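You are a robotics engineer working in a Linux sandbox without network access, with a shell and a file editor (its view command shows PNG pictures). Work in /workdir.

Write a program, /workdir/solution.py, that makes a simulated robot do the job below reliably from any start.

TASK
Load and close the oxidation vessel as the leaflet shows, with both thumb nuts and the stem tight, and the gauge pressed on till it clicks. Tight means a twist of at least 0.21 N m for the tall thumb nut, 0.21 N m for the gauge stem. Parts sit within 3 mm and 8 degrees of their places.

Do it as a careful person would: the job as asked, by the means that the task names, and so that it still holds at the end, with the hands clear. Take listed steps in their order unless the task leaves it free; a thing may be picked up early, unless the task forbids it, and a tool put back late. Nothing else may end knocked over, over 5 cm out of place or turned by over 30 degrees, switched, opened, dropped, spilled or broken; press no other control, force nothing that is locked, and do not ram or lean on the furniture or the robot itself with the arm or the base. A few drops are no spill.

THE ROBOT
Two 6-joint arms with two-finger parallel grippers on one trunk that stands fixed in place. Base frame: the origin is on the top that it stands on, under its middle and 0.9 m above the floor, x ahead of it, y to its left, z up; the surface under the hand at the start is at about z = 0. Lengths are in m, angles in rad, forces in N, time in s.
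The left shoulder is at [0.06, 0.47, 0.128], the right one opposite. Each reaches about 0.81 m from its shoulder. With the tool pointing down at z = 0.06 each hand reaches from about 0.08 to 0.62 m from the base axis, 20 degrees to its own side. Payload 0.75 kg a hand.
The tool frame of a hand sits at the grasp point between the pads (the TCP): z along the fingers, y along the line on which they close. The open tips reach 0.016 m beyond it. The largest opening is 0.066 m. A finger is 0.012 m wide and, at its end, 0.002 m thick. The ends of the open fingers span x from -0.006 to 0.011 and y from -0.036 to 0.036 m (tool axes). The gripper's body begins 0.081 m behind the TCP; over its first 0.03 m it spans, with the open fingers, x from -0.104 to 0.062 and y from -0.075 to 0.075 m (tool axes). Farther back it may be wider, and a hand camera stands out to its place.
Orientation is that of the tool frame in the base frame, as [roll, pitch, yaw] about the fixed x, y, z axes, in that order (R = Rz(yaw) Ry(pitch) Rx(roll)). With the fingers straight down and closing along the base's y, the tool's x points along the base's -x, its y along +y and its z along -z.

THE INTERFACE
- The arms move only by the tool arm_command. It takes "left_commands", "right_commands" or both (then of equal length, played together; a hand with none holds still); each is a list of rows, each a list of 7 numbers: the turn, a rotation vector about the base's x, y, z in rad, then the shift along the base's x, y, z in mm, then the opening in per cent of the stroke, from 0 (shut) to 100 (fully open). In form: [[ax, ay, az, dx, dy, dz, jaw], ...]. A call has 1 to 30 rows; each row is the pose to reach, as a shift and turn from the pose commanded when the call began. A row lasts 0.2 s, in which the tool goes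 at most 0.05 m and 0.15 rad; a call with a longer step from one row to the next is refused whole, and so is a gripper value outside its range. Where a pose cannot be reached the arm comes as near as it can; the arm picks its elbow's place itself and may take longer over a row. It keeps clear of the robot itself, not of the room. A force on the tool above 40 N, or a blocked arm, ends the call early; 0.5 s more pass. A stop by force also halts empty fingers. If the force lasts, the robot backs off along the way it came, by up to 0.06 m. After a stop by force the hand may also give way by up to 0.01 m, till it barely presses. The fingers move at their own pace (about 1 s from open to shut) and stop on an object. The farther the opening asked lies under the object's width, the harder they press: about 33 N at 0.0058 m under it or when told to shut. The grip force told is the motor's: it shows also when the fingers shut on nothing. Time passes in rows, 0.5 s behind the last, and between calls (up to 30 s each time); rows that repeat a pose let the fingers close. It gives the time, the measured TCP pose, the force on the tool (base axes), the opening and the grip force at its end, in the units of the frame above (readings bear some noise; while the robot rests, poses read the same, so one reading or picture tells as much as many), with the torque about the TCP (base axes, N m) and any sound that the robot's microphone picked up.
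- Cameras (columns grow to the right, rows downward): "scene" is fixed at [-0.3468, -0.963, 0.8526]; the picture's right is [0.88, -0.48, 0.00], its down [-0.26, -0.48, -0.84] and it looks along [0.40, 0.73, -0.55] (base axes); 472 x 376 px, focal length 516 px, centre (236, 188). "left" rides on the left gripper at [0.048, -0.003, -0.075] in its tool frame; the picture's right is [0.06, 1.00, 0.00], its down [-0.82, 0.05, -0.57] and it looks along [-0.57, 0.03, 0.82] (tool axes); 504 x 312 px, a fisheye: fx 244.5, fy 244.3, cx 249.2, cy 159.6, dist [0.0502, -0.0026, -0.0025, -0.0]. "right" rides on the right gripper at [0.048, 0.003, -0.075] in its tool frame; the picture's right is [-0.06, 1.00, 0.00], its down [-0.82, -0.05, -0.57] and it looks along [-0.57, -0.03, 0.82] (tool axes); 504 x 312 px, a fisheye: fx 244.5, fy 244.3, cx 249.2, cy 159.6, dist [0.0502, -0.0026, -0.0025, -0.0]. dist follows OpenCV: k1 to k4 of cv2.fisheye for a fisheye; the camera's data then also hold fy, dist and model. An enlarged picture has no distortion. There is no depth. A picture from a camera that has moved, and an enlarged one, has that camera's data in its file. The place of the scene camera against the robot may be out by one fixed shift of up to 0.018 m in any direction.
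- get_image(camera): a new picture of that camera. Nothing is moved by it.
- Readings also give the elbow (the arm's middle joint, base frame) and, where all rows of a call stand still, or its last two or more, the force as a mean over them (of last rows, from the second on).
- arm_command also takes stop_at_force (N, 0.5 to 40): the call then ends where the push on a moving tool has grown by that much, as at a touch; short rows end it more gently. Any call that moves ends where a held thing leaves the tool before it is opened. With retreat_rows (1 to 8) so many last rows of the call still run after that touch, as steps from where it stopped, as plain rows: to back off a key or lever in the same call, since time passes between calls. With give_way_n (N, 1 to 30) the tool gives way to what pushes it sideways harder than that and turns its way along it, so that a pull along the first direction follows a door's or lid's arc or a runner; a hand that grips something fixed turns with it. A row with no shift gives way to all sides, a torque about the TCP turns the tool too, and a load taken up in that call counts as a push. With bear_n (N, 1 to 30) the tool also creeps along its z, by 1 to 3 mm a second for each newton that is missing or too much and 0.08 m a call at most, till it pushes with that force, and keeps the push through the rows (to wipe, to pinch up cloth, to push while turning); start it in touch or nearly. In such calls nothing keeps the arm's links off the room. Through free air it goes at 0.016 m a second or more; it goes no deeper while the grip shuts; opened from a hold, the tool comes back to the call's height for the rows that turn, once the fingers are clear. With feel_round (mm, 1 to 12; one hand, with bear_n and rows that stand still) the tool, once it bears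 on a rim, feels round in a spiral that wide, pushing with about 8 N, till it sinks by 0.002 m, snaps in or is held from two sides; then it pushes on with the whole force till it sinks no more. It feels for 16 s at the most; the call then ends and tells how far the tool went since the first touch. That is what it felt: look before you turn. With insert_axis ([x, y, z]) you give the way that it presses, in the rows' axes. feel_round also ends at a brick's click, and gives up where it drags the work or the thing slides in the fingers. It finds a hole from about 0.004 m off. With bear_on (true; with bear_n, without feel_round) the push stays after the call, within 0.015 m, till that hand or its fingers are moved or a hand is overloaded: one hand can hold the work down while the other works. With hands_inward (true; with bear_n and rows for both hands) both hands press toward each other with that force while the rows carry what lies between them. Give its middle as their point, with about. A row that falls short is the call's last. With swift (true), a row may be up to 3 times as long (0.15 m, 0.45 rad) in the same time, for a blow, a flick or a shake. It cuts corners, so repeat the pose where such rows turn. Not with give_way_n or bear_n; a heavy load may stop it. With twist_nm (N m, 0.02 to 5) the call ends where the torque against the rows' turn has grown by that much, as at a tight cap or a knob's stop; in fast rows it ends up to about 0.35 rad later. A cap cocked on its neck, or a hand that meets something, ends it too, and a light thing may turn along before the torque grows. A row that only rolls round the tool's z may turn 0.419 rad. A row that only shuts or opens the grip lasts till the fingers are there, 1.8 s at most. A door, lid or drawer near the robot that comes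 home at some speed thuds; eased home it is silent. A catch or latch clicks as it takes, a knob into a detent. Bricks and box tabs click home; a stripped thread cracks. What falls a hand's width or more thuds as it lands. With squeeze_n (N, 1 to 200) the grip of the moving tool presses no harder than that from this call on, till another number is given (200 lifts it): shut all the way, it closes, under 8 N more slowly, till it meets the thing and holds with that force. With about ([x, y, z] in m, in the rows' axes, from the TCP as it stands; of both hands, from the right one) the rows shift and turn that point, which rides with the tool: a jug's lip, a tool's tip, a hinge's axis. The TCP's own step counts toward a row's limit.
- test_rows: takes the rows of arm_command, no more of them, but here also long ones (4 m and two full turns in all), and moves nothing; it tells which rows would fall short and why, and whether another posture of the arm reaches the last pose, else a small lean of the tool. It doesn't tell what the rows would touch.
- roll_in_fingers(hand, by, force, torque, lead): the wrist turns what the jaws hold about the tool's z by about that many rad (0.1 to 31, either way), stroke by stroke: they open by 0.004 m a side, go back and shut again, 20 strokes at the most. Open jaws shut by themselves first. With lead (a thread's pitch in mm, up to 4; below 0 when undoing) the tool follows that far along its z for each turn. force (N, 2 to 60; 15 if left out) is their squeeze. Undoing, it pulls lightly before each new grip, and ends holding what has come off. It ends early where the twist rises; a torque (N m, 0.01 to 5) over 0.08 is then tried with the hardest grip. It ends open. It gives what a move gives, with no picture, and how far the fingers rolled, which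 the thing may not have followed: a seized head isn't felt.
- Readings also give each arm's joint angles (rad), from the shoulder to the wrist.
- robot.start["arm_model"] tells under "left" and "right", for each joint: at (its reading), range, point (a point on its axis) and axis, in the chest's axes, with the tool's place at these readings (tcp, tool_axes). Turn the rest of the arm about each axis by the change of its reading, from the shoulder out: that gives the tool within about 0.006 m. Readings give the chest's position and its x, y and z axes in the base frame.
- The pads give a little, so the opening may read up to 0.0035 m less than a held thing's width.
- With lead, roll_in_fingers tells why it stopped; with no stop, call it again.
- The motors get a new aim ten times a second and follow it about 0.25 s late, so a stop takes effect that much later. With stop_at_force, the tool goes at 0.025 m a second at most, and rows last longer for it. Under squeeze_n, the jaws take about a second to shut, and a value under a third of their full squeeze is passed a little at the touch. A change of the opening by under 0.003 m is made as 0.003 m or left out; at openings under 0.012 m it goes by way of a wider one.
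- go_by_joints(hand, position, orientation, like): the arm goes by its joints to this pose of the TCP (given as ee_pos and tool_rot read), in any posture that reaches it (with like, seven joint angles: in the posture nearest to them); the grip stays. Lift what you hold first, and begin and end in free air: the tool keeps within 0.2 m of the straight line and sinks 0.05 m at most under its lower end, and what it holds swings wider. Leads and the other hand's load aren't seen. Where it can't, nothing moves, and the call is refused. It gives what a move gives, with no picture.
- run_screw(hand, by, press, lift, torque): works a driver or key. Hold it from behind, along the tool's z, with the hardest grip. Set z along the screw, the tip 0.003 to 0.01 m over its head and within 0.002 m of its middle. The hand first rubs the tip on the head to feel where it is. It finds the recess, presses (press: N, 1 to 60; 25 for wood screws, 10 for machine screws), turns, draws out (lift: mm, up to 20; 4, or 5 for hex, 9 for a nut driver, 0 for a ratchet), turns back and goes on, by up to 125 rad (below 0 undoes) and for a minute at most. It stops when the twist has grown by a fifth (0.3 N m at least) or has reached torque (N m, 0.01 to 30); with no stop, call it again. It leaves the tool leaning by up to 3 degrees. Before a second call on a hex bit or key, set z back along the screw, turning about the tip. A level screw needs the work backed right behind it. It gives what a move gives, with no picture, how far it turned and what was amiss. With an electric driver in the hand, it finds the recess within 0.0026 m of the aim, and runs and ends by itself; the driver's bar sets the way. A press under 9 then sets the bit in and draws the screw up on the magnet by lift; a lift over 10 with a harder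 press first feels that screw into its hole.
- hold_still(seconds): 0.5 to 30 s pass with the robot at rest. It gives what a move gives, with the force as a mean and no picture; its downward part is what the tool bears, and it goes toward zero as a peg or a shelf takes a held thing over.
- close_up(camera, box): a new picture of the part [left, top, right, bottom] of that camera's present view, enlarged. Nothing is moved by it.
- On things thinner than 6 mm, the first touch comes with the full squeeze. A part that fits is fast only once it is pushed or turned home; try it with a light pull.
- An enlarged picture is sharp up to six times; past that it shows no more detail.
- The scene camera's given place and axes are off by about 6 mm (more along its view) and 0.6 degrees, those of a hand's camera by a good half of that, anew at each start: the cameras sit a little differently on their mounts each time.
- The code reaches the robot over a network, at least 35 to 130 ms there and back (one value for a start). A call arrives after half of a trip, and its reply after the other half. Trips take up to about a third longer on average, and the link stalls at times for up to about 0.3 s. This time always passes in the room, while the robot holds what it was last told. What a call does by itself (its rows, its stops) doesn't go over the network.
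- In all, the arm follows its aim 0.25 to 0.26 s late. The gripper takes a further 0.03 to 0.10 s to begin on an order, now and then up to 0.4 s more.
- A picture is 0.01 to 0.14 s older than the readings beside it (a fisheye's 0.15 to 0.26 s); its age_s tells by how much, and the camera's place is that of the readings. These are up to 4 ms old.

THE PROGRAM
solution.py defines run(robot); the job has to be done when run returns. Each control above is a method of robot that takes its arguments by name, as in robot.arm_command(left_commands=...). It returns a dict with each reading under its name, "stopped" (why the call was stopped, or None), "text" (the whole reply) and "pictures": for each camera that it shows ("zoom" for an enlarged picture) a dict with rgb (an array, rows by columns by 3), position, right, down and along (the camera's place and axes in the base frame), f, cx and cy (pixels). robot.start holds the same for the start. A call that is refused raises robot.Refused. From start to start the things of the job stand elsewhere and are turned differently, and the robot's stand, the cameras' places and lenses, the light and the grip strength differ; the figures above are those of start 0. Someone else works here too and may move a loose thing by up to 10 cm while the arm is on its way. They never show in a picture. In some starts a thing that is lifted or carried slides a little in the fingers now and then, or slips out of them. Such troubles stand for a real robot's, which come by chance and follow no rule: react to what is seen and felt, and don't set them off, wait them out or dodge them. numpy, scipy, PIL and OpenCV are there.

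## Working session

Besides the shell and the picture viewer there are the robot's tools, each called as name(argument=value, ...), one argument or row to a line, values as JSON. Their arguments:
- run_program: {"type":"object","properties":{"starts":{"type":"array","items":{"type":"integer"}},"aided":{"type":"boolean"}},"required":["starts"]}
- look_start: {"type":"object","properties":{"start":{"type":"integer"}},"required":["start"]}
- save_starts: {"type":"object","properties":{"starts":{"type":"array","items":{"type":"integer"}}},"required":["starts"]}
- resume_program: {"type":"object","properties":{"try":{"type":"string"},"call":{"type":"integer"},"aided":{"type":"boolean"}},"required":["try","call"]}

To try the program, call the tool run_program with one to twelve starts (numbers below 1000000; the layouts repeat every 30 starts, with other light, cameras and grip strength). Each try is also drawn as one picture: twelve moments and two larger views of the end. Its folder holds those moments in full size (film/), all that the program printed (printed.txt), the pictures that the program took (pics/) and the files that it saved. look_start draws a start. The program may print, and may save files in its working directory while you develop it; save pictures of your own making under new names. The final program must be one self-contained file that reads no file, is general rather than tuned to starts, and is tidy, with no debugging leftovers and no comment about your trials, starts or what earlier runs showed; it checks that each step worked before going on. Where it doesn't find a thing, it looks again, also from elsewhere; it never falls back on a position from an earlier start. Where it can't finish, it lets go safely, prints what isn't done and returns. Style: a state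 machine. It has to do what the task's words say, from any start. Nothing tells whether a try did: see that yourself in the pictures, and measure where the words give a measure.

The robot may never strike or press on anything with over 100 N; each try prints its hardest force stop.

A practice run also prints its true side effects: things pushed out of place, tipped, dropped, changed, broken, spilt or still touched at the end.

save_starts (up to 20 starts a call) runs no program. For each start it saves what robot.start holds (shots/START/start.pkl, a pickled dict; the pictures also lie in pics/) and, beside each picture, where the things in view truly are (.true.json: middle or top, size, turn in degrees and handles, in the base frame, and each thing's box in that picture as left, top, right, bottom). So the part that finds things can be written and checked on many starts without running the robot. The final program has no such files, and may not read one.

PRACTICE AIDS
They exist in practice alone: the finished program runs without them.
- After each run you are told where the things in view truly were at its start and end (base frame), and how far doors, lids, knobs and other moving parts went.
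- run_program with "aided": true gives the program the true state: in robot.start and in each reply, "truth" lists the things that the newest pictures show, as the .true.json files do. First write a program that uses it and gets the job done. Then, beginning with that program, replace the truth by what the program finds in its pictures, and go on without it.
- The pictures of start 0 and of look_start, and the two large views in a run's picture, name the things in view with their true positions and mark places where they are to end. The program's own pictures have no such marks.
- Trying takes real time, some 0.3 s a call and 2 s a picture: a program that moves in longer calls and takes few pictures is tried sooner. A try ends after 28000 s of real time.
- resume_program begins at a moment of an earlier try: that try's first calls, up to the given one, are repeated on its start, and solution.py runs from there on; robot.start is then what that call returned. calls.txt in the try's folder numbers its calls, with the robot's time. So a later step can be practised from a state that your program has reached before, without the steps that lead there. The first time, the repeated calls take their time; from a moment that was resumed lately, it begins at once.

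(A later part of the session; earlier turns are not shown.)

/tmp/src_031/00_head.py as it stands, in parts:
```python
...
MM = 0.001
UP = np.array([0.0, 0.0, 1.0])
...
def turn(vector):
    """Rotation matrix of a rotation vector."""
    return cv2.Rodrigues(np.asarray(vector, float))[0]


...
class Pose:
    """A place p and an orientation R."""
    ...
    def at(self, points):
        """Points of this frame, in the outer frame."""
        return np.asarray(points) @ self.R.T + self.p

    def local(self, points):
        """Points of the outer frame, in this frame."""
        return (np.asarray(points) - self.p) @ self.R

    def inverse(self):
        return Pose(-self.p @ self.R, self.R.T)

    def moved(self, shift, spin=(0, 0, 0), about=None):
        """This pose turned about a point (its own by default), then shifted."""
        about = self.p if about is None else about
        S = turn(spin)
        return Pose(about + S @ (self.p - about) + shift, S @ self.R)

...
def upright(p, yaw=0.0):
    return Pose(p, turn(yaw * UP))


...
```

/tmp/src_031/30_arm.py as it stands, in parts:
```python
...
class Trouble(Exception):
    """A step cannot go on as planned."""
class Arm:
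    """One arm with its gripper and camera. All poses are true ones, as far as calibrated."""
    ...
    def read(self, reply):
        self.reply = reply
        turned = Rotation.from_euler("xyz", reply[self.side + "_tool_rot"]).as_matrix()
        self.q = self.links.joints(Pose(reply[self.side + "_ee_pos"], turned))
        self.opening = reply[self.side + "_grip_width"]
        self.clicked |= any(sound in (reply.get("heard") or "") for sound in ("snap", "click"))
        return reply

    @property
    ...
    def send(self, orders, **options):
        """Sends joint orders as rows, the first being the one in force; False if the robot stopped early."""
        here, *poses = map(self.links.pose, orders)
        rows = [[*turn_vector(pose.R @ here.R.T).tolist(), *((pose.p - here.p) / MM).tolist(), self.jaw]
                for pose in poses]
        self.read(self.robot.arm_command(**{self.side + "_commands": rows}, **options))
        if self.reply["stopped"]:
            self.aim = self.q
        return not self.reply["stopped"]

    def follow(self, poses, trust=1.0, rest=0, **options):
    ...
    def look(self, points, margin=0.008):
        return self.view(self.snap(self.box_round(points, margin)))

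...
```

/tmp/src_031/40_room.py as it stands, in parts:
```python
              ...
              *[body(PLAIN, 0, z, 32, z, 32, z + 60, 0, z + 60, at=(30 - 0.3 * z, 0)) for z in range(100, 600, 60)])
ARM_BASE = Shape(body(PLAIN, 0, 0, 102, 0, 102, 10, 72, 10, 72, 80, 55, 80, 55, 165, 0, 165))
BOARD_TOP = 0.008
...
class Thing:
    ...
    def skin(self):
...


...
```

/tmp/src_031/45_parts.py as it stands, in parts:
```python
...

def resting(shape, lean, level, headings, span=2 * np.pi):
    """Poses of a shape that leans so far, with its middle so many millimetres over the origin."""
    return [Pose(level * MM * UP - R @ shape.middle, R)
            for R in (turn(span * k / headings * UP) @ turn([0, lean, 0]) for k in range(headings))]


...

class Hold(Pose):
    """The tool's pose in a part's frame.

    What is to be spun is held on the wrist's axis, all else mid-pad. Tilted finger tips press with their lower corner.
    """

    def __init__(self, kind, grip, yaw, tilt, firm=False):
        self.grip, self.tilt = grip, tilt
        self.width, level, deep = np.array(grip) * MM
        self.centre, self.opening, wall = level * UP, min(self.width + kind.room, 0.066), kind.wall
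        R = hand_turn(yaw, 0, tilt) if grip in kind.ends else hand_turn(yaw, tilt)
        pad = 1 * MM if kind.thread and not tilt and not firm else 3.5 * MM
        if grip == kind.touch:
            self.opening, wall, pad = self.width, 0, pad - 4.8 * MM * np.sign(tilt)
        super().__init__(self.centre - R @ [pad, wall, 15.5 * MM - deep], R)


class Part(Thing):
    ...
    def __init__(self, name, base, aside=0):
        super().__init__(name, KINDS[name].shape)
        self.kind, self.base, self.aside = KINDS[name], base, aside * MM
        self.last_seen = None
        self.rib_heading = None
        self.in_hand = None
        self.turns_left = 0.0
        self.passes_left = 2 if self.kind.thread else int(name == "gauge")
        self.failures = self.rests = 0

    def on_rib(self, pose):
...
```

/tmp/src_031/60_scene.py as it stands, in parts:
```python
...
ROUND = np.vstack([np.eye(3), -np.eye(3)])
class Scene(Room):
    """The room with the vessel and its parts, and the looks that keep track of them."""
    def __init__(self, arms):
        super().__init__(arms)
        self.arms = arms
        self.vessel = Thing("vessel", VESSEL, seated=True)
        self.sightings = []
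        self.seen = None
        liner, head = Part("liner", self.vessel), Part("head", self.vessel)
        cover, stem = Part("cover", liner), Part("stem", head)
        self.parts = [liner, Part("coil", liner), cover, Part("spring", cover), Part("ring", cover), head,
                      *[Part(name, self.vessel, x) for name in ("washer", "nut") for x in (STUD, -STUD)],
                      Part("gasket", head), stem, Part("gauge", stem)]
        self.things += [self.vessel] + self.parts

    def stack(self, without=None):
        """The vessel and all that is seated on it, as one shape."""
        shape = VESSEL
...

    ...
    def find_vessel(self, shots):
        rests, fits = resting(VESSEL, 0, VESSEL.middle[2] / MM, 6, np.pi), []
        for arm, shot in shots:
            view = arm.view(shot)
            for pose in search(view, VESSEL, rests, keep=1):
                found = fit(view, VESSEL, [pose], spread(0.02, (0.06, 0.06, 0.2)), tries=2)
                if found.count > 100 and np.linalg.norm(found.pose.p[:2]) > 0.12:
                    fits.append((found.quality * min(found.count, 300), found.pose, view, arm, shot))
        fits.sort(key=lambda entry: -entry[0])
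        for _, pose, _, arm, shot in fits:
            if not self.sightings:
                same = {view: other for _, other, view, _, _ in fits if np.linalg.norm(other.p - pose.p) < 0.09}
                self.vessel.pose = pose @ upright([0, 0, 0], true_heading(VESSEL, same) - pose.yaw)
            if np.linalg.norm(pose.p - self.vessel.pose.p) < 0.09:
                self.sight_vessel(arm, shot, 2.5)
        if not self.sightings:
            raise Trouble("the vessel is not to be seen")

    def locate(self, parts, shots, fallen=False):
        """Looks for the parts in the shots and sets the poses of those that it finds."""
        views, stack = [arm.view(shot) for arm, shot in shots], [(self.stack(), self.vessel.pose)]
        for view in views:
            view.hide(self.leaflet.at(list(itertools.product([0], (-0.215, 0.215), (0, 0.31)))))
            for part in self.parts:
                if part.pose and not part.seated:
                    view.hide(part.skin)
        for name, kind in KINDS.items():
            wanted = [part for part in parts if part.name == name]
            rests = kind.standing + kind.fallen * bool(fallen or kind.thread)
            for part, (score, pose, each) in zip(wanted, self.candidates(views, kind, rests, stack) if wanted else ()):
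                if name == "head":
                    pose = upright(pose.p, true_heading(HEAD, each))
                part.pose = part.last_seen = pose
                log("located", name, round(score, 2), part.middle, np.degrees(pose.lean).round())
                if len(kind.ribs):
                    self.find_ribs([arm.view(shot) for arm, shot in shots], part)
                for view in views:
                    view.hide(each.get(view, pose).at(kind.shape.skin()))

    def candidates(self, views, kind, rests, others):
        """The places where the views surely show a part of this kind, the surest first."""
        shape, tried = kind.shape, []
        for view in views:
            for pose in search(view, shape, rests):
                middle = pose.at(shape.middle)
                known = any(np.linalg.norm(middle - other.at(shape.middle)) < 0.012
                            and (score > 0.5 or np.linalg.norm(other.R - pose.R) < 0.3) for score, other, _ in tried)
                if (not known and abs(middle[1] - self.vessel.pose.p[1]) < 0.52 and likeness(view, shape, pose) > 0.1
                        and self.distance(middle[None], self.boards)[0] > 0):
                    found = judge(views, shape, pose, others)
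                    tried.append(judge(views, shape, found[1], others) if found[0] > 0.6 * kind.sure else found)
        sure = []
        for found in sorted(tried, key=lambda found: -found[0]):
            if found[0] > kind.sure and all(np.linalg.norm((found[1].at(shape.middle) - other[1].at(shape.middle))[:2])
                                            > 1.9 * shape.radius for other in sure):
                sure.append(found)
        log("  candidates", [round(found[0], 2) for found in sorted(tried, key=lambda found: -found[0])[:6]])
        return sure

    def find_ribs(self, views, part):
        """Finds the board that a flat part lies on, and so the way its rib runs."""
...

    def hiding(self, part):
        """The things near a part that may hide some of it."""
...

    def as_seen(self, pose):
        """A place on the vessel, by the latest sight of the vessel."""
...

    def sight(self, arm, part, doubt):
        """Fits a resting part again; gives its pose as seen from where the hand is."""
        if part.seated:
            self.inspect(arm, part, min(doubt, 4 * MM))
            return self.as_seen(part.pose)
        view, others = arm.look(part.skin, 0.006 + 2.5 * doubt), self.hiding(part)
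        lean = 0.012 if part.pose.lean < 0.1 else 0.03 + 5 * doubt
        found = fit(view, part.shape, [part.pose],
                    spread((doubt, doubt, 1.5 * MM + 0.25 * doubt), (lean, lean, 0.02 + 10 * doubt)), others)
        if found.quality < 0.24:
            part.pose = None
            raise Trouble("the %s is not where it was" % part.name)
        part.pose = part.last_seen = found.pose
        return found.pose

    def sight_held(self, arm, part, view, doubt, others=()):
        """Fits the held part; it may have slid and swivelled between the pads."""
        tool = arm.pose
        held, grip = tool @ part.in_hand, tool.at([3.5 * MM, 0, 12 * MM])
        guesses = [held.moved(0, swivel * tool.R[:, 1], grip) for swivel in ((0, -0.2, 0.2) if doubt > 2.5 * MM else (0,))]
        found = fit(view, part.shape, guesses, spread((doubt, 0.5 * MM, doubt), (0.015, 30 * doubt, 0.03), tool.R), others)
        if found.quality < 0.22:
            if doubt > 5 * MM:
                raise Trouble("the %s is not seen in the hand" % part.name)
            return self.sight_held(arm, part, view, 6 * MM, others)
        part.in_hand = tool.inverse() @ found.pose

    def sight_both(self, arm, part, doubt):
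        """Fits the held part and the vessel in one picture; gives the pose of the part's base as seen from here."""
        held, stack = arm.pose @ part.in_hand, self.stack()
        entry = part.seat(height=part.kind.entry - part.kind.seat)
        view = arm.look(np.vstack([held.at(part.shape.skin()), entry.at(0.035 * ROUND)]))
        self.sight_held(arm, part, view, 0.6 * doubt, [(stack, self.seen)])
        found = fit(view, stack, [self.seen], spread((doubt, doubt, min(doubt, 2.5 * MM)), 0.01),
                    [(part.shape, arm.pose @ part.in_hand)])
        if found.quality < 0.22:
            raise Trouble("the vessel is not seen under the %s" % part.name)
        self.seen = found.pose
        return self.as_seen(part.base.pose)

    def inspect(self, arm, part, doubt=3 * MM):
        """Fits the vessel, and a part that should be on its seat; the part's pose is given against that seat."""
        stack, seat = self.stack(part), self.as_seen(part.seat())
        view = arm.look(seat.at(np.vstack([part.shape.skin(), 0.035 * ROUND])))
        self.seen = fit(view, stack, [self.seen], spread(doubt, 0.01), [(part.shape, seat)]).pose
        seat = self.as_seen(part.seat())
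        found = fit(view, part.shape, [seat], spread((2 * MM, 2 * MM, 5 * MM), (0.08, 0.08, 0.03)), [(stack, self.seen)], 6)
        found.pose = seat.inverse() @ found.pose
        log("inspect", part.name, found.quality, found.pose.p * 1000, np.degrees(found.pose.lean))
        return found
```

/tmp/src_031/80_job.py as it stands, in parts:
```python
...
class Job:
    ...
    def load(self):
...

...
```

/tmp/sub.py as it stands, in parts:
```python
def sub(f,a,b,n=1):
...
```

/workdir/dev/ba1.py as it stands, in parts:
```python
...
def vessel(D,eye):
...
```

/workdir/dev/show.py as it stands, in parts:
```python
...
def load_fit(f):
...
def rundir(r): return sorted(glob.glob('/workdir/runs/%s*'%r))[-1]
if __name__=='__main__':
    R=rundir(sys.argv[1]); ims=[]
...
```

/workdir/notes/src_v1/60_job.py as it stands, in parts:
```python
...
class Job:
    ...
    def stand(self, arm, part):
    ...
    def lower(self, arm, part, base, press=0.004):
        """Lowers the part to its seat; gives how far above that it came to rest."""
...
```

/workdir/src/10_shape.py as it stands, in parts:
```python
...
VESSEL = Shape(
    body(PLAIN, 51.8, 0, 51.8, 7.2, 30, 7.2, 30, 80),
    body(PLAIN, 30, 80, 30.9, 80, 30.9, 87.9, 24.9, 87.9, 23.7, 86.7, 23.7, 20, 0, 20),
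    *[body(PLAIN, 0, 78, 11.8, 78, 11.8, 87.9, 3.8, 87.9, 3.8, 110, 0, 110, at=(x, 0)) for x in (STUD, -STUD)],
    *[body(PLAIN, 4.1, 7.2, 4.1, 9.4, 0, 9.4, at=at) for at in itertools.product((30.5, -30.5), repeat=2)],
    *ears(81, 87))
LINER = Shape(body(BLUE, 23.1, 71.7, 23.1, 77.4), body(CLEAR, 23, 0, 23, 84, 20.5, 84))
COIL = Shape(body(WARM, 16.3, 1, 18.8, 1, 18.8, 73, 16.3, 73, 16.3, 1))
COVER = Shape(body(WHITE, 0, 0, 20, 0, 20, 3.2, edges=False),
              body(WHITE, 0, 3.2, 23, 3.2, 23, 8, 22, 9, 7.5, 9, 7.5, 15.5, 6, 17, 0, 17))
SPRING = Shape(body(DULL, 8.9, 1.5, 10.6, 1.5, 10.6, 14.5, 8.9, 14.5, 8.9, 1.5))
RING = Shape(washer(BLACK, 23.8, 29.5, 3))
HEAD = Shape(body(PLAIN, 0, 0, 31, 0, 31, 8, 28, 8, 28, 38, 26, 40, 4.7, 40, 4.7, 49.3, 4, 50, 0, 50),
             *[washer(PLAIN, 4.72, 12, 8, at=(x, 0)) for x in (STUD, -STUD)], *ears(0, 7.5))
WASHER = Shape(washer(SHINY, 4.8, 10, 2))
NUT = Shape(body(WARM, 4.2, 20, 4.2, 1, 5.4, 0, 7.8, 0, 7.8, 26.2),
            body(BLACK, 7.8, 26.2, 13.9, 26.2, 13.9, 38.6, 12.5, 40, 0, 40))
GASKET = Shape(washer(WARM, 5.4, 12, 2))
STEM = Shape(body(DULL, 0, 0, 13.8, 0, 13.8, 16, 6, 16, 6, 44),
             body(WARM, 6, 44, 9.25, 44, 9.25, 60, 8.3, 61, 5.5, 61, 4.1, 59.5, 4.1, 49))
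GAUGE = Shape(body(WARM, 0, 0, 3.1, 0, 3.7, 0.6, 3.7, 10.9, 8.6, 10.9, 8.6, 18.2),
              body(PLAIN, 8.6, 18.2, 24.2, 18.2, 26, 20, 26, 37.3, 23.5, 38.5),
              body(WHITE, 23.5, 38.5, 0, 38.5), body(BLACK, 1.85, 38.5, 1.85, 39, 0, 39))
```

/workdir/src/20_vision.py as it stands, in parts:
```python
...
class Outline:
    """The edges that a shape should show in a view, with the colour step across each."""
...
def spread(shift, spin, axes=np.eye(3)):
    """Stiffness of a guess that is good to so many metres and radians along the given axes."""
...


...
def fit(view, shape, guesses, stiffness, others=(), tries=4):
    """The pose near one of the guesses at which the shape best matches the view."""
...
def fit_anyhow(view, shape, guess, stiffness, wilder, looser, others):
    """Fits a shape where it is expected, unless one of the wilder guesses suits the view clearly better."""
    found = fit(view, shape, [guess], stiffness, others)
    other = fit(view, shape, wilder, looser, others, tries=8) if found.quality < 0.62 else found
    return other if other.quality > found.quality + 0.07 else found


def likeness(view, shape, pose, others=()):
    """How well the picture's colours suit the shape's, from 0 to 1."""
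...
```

```bash
cd /workdir; cat > /tmp/p2.py <<'E'
exec(open('/tmp/sub.py').read())
sub('20_vision.py','''if found.quality < 0.62 else found
    return other if other.quality > found.quality + 0.07 else found''','''if found.quality < 0.64 else found
    return other if other.quality > 1.25 * found.quality else found''')
# ---- arm
sub('30_arm.py','''        self.clicked |= any(sound in (reply.get("heard") or "") for sound in ("snap", "click"))
        return reply
''','''        self.clicked |= any(sound in (reply.get("heard") or "") for sound in ("snap", "click"))
''')
sub('30_arm.py','''        if self.reply["stopped"]:
            self.aim = self.q
        return not self.reply["stopped"]
''','''        if self.reply["stopped"]:
            self.aim = self.q
        return not self.reply["stopped"]
''')
sub('40_room.py','''102, 10, 72, 10, 72, 80, 55, 80, 55, 165, 0, 165))''','''102, 10, 95, 10, 95, 80, 80, 80, 80, 175, 0, 175))''')
# ---- parts
s=open('/workdir/src/45_parts.py').read()
a=s.index('def resting'); b=s.index('class Hold')
s=s[:a]+'''def resting(shape, degrees, headings=1, level=0):
    """Poses of a shape that leans so far, its middle over the origin and its lowest point at that level."""
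    R = turn([0, np.radians(degrees), 0]) @ turn(np.pi / 2 * UP)
    lowest = ((shape.skin() - shape.middle) @ R[2]).min()
    return [upright((level * MM - lowest) * UP, 2 * np.pi * k / headings) @ Pose(-R @ shape.middle, R)
            for k in range(headings)]


class Kind:
    """A kind of part, and how it is found, held and seated. Lengths are given in millimetres.

    sure: the least score at which a search counts it as found.
    grips: a width to span, its height on the part, and how far behind the finger tips it is held.
    The first grip is the one to seat it with. ends: a grip along its axis, for when it lies in a tight place.
    squeeze: in newtons. room: how much wider the fingers open.
    wall: a ring is held by its wall, so far from its middle.
    seat: the height of its bottom on its base. entry: the height at which it first meets it.
    over: it is carried to so far above its entry.
    drop: it is let go so far above its seat. thread: it is screwed down by so much, in so many turns.
    touch: a grip that only sets the finger tips on its top. forces: what they then press with, in newtons.
    ribs: the places along its board where a flat part may lie. Off them it takes its last grip.
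    leans: the degrees by which it may lean when it does not stand. It can be laid down at the first.
    """

    def __init__(self, shape, sure, grips, squeeze, seat, entry, over=12, ends=(), room=16, wall=0, drop=0,
                 thread=0, turns=0, touch=None, forces=(), ribs=(), leans=()):
        self.shape, self.sure, self.grips, self.ends, self.squeeze = shape, sure, grips, ends, squeeze
        self.ribs, self.turns, self.touch, self.forces = np.array(ribs) * MM, turns, touch, forces
        self.seat, self.entry, self.hover, self.room, self.wall, self.drop, self.thread = (
            np.array([seat, entry, entry - seat + over, room, wall, drop, thread]) * MM)
        self.standing = resting(shape, 0, 16 if shape is HEAD else 1, 16 * bool(ribs))[:8]
        self.lying = resting(shape, leans[0], 14) if leans else []
        self.fallen = [pose for lean in leans for pose in resting(shape, lean, 14 if lean < 180 else 1)]
        self.fallen += [resting(shape, 0, level=level)[0] for level in (0, 8) if ribs]


# The most distinct come first: what has been found is left out of the search for the rest.
KINDS = {
    "coil": Kind(COIL, 0.42, [(37.6, 71, 4)], 6, seat=3, entry=84, drop=15, leans=[90]),
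    "ring": Kind(RING, 0.42, [(5.7, 2, 1.5)], 12, seat=-13, entry=9,
                 over=20, room=12, wall=26.6, drop=23.5, touch=(51, 3, 0), forces=[5], ribs=[-60]),
    "cover": Kind(COVER, 0.42, [(15, 14, 3), (46, 6, 3)], 12, seat=80.8, entry=84, leans=[66, 153, 180]),
    "gauge": Kind(GAUGE, 0.38, [(52, 29, 6)], 200, seat=50, entry=61,
                  touch=(0, 38.5, 0), forces=[16, 23, 30], leans=[90, 41, 180]),
    "head": Kind(HEAD, 0.3, [(56, 26, 10)], 200, seat=92, entry=110, over=20, leans=[96]),
    "nut": Kind(NUT, 0.3, [(27.8, 34, 4)], 200, seat=102, entry=110, thread=7.3, turns=5.85,
                ends=[(40, 20, 3)], leans=[84, 60, 110, 180]),
    "stem": Kind(STEM, 0.3, [(27.6, 10, 4), (18.5, 54, 4)], 200, seat=42, entry=50, thread=6, turns=4,
                 ends=[(16, 8, -7)], leans=[95, 75, 115, 180]),
    "washer": Kind(WASHER, 0.45, [(20, 1, 3.5), (20, 1, 2.3)], 20, seat=100, entry=110, drop=3.5, ribs=[10, 60]),
    "gasket": Kind(GASKET, 0.27, [(24, 1, 3.5), (24, 1, 2.3)], 20, seat=40, entry=50, drop=3.5, ribs=[12]),
    "spring": Kind(SPRING, 0.3, [(22.4, 11, 4)], 6, seat=9, entry=17, leans=[90]),
    "liner": Kind(LINER, 0.22, [(46, 78, 6)], 12, seat=20, entry=88, leans=[90]),
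}


'''+s[b:]
open('/workdir/src/45_parts.py','w').write(s)
sub('45_parts.py','''        self.turns_left = 0.0
''','''        self.turns_left = self.kind.turns
''')
sub('45_parts.py','''        self.failures = self.rests = 0
''','''        self.failures = []
        self.rests = 0
''')
# ---- scene
sub('60_scene.py','''resting(VESSEL, 0, VESSEL.middle[2] / MM, 6, np.pi), []''','''resting(VESSEL, 0, 12)[:6], []''')
sub('60_scene.py','''        self.sightings = []
''','''        self.sightings = []
        self.empty_places = []
''')
sub('60_scene.py','''kind.standing + kind.fallen * bool(fallen or kind.thread)''','''kind.standing + (kind.fallen if fallen else kind.lying if kind.thread else [])''')
sub('60_scene.py','''                if name == "head":
''','''                if name == "head" and pose.lean < 0.3:
''')
sub('60_scene.py','''                if len(kind.ribs):
                    self.find_ribs([arm.view(shot) for arm, shot in shots], part)
''','''                if len(kind.ribs):
                    self.find_ribs([arm.view(shot) for arm, shot in shots], part)
''')
sub('60_scene.py','''        sure = []
        for found in sorted(tried, key=lambda found: -found[0]):
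            if found[0] > kind.sure and all(np.linalg.norm((found[1].at(shape.middle) - other[1].at(shape.middle))[:2])
                                            > 1.9 * shape.radius for other in sure):
                sure.append(found)
''','''        sure = []
        for score, pose, each in sorted(tried, key=lambda found: -found[0]):
            middle = pose.at(shape.middle)
            score *= 0.7 ** sum(its is kind and np.linalg.norm(middle - place) < 0.02 for its, place in self.empty_places)
            if score > kind.sure and all(np.linalg.norm((middle - other.at(shape.middle))[:2]) > 1.9 * shape.radius
                                         for _, other, _ in sure):
                sure.append((score, pose, each))
''')
s=open('/workdir/src/60_scene.py').read()
a=s.index('    def sight(self'); b=s.index('    def sight_both')
s=s[:a]+'''    def sight(self, arm, part, doubt):
        """Fits a resting part again; gives its pose as seen from where the hand is."""
        if part.seated:
            self.inspect(arm, part, min(doubt, 4 * MM))
            return self.as_seen(part.pose)
        view, others, shape = arm.look(part.skin, 0.006 + 2.5 * doubt), self.hiding(part), part.shape

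        def near(pose):
            lean = 0.012 if pose.lean < 0.1 else 0.03 + 5 * doubt
            return spread((doubt, doubt, 1.5 * MM + 0.25 * doubt), (lean, lean, 0.02 + 10 * doubt))

        rests = part.kind.standing + part.kind.fallen if doubt > 5 * MM else []
        found = fit_anyhow(view, shape, part.pose, near(part.pose),
                           [part.pose] + [rest.moved(part.middle * [1, 1, 0]) for rest in rests],
                           spread((doubt + 2 * MM, doubt + 2 * MM, 5 * MM), 0.15), others)
        if found.quality < 0.24:
            self.empty_places.append((part.kind, part.middle))
            part.pose = None
            raise Trouble("the %s is not where it was" % part.name)
        part.pose = part.last_seen = found.pose
        return found.pose

    def sight_held(self, arm, part, view, others=()):
        """Fits the held part; it may have slid and swivelled between the pads."""
        tool = arm.pose
        held, grip = tool @ part.in_hand, tool.at([3.5 * MM, 0, 12 * MM])
        found = fit_anyhow(view, part.shape, held, spread((1.2 * MM, 0.5 * MM, 1.2 * MM), (0.015, 0.03, 0.03), tool.R),
                           [held.moved(0, swivel * tool.R[:, 1], grip) for swivel in (0, -0.2, 0.2, -0.45, 0.45)],
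                           spread((5 * MM, 0.7 * MM, 5 * MM), (0.03, 0.12, 0.03), tool.R), others)
        if found.quality < 0.22:
            raise Trouble("the %s is not seen in the hand" % part.name)
        part.in_hand = tool.inverse() @ found.pose

'''+s[b:]
s=s.replace("self.sight_held(arm, part, view, 0.6 * doubt, [(stack, self.seen)])","self.sight_held(arm, part, view, [(stack, self.seen)])")
a=s.index('    def inspect(')
s=s[:a]+'''    def inspect(self, arm, part, doubt):
        """Takes a picture of the part's seat, and fits the vessel in it."""
        seat = self.as_seen(part.seat())
        view = arm.look(seat.at(np.vstack([part.shape.skin(), 0.035 * ROUND])))
        self.seen = fit(view, self.stack(part), [self.seen], spread(doubt, 0.01), [(part.shape, seat)]).pose
        return view

    def off_seat(self, view, part):
        """How a part lies against its seat, or None if the view does not show it there."""
        seat, others = self.as_seen(part.seat()), [(self.stack(part), self.seen)]
        found = fit_anyhow(view, part.shape, seat, spread((MM, MM, 1.5 * MM + part.kind.thread / 2), 0.02),
                           [seat], spread((2.5 * MM, 2.5 * MM, 6 * MM), (0.12, 0.12, 0.03)), others)
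        alike = part.name == "washer" or likeness(view, part.shape, found.pose, others) > 0.25
        log("inspect", part.name, found.quality, alike, seat.local(found.pose.p) * 1000, np.degrees(found.pose.lean))
        return seat.inverse() @ found.pose if alike and found.quality > part.kind.plain else None

    def shows(self, view, part):
        """Whether most of a seated part is open to the view."""
        seat = self.as_seen(part.seat())
        open_edges = Outline(view, part.shape, seat, [(self.stack(part), self.seen)]).pixels
        return len(open_edges) > 0.6 * len(Outline(view, part.shape, seat, margin=2000).pixels) + 12
'''
open('/workdir/src/60_scene.py','w').write(s)
E
python3 /tmp/p2.py; cat > /tmp/c2.py <<'E'
# seat test on present and absent parts, in the saved check pictures
import sys; K=int(sys.argv[1]); sys.argv=['x']
exec(open('/workdir/dev/show.py').read().split("if __name__")[0])
import re
def log(*a): pass
S0=pickle.load(open('/workdir/shots/0/start.pkl','rb'))
class R0: start=S0
out=[]
ORDER=['liner','coil','cover','spring','ring','head','washer','washer','nut','nut','gasket','stem','gauge']
for R in sorted(glob.glob('/workdir/runs/031_*'))[K::2]:
    if R[-2:] in('35','57'): continue
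    sc=Scene([Arm(R0,s) for s in('left','right')]); fs=sorted(glob.glob(R+'/fits/*.pkl')); done=0; seenn=collections.Counter()
    for a,b in zip(fs,fs[1:]):
        if '_mix' in b or 'VESSEL' in b or pickle.load(open(b,'rb'))['state']!='check': continue
        da,db=load_fit(a),load_fit(b); name=db['shape'].lower(); seenn[name]+=1
        if seenn[name]>ORDER.count(name): continue
        idx=ORDER.index(name)+seenn[name]-1
        sc.vessel.pose=sc.seen=da['P']; v=db['view']
        for i,p in enumerate(sc.parts): p.seated=False
        for p in sc.parts[:idx+1]: p.pose=p.seat(); p.seated=True
        for i,p in enumerate(sc.parts[:idx+3]):
            if i>idx and not p.base.seated: continue
            seat=p.seat(); others=[(sc.stack(p),sc.seen)]
            share=len(Outline(v,p.shape,seat,others).pixels)/max(1,len(Outline(v,p.shape,seat,margin=2000).pixels))
            if i!=idx and share<.5: continue
            n=fit(v,p.shape,[seat],spread((MM,MM,1.5*MM+p.kind.thread/2),.02),others); w=fit(v,p.shape,[seat],spread((2.5*MM,2.5*MM,6*MM),(.12,.12,.03)),others,8)
            f=w if w.quality>1.25*n.quality and n.quality<.64 else n; off=seat.inverse()@f.pose
            out.append((R[-2:],p.name,'now' if i==idx else 'before' if i<idx else 'ABSENT',name,share,n.quality,w.quality,likeness(v,p.shape,f.pose,others),off.p*1000,np.degrees(off.lean)))
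pickle.dump(out,open('/tmp/c2_%d.pkl'%K,'wb'))
E
export OMP_NUM_THREADS=1 OPENBLAS_NUM_THREADS=1; time (python3 /tmp/c2.py 0 & python3 /tmp/c2.py 1; wait); cat > /tmp/c3.py <<'E'
import pickle,collections,numpy as np
X=pickle.load(open('/tmp/c2_0.pkl','rb'))+pickle.load(open('/tmp/c2_1.pkl','rb')); G=collections.defaultdict(list)
for x in X: G[x[1],x[2]].append(x)
for k in sorted(G):
    g=G[k]; q=np.array([x[6] if x[6]>1.25*x[5] and x[5]<.64 else x[5] for x in g]); l=np.array([x[7] for x in g]); o=np.array([x[8] for x in g])
    print('%-7s %-7s n%3d q %s wide%2d like %s xy %.1f z %.1f..%.1f lean %.1f'%(*k,len(g),np.percentile(q,[0,50,100]).round(2),sum(x[6]>1.25*x[5] and x[5]<.64 for x in g),np.percentile(l,[0,50,100]).round(2),np.hypot(o[:,0],o[:,1]).max(),o[:,2].min(),o[:,2].max(),max(x[9] for x in g)), set(x[3] for x in g) if k[1]=='before' else '')
E
python3 /tmp/c3.py
```

```text
coil    ABSENT  n 10 q [0.07 0.12 0.19] wide10 like [0.04 0.05 0.06] xy 4.9 z -8.6..12.4 lean 6.4 
coil    now     n 10 q [0.45 0.48 0.56] wide 0 like [1. 1. 1.] xy 1.9 z 0.1..2.8 lean 1.4 
cover   ABSENT  n 20 q [0.29 0.37 0.53] wide 1 like [0.03 0.09 0.48] xy 3.5 z -5.1..0.9 lean 2.2 
cover   before  n 18 q [0.44 0.59 0.71] wide 0 like [0.85 1.   1.  ] xy 1.6 z -1.5..3.0 lean 1.3 {'spring', 'ring'}
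cover   now     n  9 q [0.52 0.59 0.7 ] wide 0 like [1. 1. 1.] xy 1.6 z -0.9..1.2 lean 1.1 
gasket  now     n  8 q [0.78 0.83 0.89] wide 0 like [1. 1. 1.] xy 0.7 z -1.8..-0.8 lean 0.9 
gauge   ABSENT  n  8 q [0.08 0.09 0.2 ] wide 5 like [0.08 1.   1.  ] xy 7.2 z -11.2..0.5 lean 6.1 
gauge   now     n  4 q [0.68 0.77 0.87] wide 0 like [1. 1. 1.] xy 0.6 z 1.6..2.1 lean 0.4 
head    ABSENT  n 18 q [0.09 0.21 0.28] wide 6 like [1. 1. 1.] xy 4.8 z -13.4..7.4 lean 1.5 
head    before  n 16 q [0.62 0.68 0.78] wide 0 like [1. 1. 1.] xy 0.4 z -0.2..0.1 lean 0.5 {'stem', 'gasket'}
head    now     n  9 q [0.6  0.72 0.78] wide 0 like [1. 1. 1.] xy 3.6 z -0.0..1.9 lean 0.8 
liner   before  n 10 q [0.31 0.35 0.45] wide 0 like [0.15 1.   1.  ] xy 1.0 z -0.2..1.6 lean 0.7 {'coil'}
liner   now     n 10 q [0.32 0.36 0.48] wide 0 like [1. 1. 1.] xy 1.6 z -1.6..-1.0 lean 1.2 
nut     ABSENT  n 18 q [0.   0.09 0.23] wide13 like [0.   0.02 0.19] xy 7.7 z -17.3..6.0 lean 7.4 
nut     before  n  8 q [0.37 0.59 0.68] wide 2 like [1. 1. 1.] xy 2.4 z -1.1..0.9 lean 3.5 {'stem', 'gauge', 'gasket'}
nut     now     n 17 q [0.33 0.42 0.48] wide 0 like [0.97 1.   1.  ] xy 1.7 z -2.5..0.8 lean 1.0 
ring    ABSENT  n 18 q [0.29 0.61 0.86] wide16 like [0.01 0.17 1.  ] xy 4.4 z -7.6..8.5 lean 14.1 
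ring    now     n  9 q [0.39 0.74 0.82] wide 2 like [1. 1. 1.] xy 1.5 z -1.1..13.2 lean 17.1 
spring  ABSENT  n  9 q [0.09 0.11 0.15] wide 9 like [0.09 0.15 0.32] xy 3.6 z -8.9..-0.9 lean 5.1 
spring  before  n  9 q [0.4  0.45 0.58] wide 0 like [1. 1. 1.] xy 1.5 z -1.0..1.8 lean 0.9 {'ring'}
spring  now     n  9 q [0.4  0.57 0.63] wide 2 like [1. 1. 1.] xy 3.4 z -2.3..0.7 lean 2.5 
stem    ABSENT  n  8 q [0.06 0.11 0.17] wide 4 like [0.   0.02 0.06] xy 11.4 z -8.9..4.8 lean 9.2 
stem    before  n  2 q [0.64 0.69 0.75] wide 0 like [1. 1. 1.] xy 0.3 z -0.2..0.1 lean 0.2 {'gauge'}
stem    now     n  8 q [0.45 0.49 0.54] wide 0 like [0.87 1.   1.  ] xy 0.4 z 1.5..1.9 lean 0.8 
washer  ABSENT  n 17 q [0.2  0.28 0.36] wide12 like [0.17 0.99 1.  ] xy 2.5 z -3.1..6.5 lean 2.7 
washer  before  n  9 q [0.41 0.55 0.78] wide 3 like [0.2  0.43 1.  ] xy 2.8 z -1.7..0.1 lean 3.6 {'stem', 'gauge', 'gasket'}
washer  now     n 18 q [0.39 0.53 0.86] wide 1 like [0.23 0.57 1.  ] xy 1.4 z -1.0..1.1 lean 0.9 
real	1m3.953s
user	1m37.448s
sys	0m3.302s
```

```bash
cd /workdir; python3 - <<'E'
import pickle,numpy as np
X=pickle.load(open('/tmp/c2_0.pkl','rb'))+pickle.load(open('/tmp/c2_1.pkl','rb'))
for x in X:
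    if x[1]=='ring': print(x[0],x[2],x[3],'share %.2f q %.2f %.2f like %.2f'%x[4:8],x[8].round(1),round(x[9]))
E
```

```text
31 ABSENT cover share 0.54 q 0.27 0.40 like 0.16 [ 0.2 -0.3 -1.6] 6
31 ABSENT spring share 0.55 q 0.19 0.62 like 0.19 [-0.9 -0.3 -7.6] 7
31 now ring share 0.55 q 0.72 0.75 like 1.00 [0.4 0.  0.2] 1
34 ABSENT cover share 0.53 q 0.15 0.32 like 0.06 [-3.7  2.3  8.5] 14
34 ABSENT spring share 0.55 q 0.18 0.51 like 0.01 [ 0.8 -0.4 -3.3] 4
34 now ring share 0.55 q 0.33 0.72 like 1.00 [-0.4  0.4 13.2] 12
39 ABSENT cover share 0.53 q 0.18 0.59 like 0.13 [-0.2 -0.9 -2.4] 6
39 ABSENT spring share 0.56 q 0.33 0.69 like 0.97 [-1.4 -1.6 -5.4] 2
39 now ring share 0.54 q 0.40 0.74 like 1.00 [-0.2  0.5 12. ] 17
44 ABSENT cover share 0.56 q 0.39 0.44 like 0.09 [ 0.6 -0.1  0. ] 2
44 ABSENT spring share 0.56 q 0.29 0.34 like 0.10 [1.1 0.9 0.7] 0
44 now ring share 0.56 q 0.39 0.45 like 1.00 [-1.2  0.8  1.8] 1
49 ABSENT cover share 0.53 q 0.25 0.62 like 0.69 [ 0.7 -0.5 -5.3] 4
49 ABSENT spring share 0.54 q 0.11 0.66 like 1.00 [-0.   0.5 -4.9] 5
49 now ring share 0.54 q 0.82 0.84 like 1.00 [ 0.   1.  -1.1] 1
55 ABSENT cover share 0.52 q 0.25 0.72 like 1.00 [ 0.9 -0.5 -3.5] 4
55 ABSENT spring share 0.55 q 0.12 0.71 like 1.00 [ 0.1 -1.1 -6.1] 6
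55 now ring share 0.54 q 0.79 0.83 like 1.00 [-0.6 -0.2 -0.3] 1
40 ABSENT cover share 0.55 q 0.33 0.77 like 1.00 [-0.4 -0.5 -5.6] 1
40 ABSENT spring share 0.55 q 0.31 0.86 like 1.00 [-1.4 -0.5 -4.2] 2
40 now ring share 0.54 q 0.81 0.80 like 1.00 [ 0.   1.  -0.9] 0
47 ABSENT cover share 0.54 q 0.22 0.67 like 0.37 [ 0.9 -0.5 -4.2] 3
47 ABSENT spring share 0.54 q 0.22 0.61 like 0.09 [-0.7 -0.7 -2.2] 9
47 now ring share 0.53 q 0.80 0.81 like 1.00 [-1.1  0.3 -1.1] 1
52 ABSENT cover share 0.52 q 0.16 0.48 like 0.02 [-0.   0.3 -1.6] 5
52 ABSENT spring share 0.54 q 0.20 0.41 like 0.08 [-0.8  0.4 -0.4] 6
52 now ring share 0.54 q 0.71 0.72 like 1.00 [-0.8 -0.2  2.3] 1
```

```bash
cd /workdir; grep -E "inspect ring|TRUTH check ring|PRESS 5" runs/031_start44/log.txt | cut -c1-200; python3 dev/show.py 031_start44 3 420 097r 097 105r
```

```text
[201 368] inspect ring 0.4612 [-0.32 -0.19  9.09] 6.0952
[206 383] inspect ring 0.785 [-0.65 -0.05 13.59] 19.4769
[209 390] inspect ring 0.4305 [-0.62  0.69  4.84] 4.3386
[211 392] inspect ring 0.774 [-1.33  0.99 -0.67] 1.6131
[213 396] PRESS 5 [-2.0, -1.2, 6.5] [327.98 -28.03 107.85] [([0.339, -0.032, 0.09], 0, 0.088, 116.0)]
[216 399] inspect ring 0.8636 [-1.51  0.89 -0.65] 1.9175
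[216 399] TRUTH check ring [([0.339, -0.032, 0.09], 0, 0.088, 116.0)]
```

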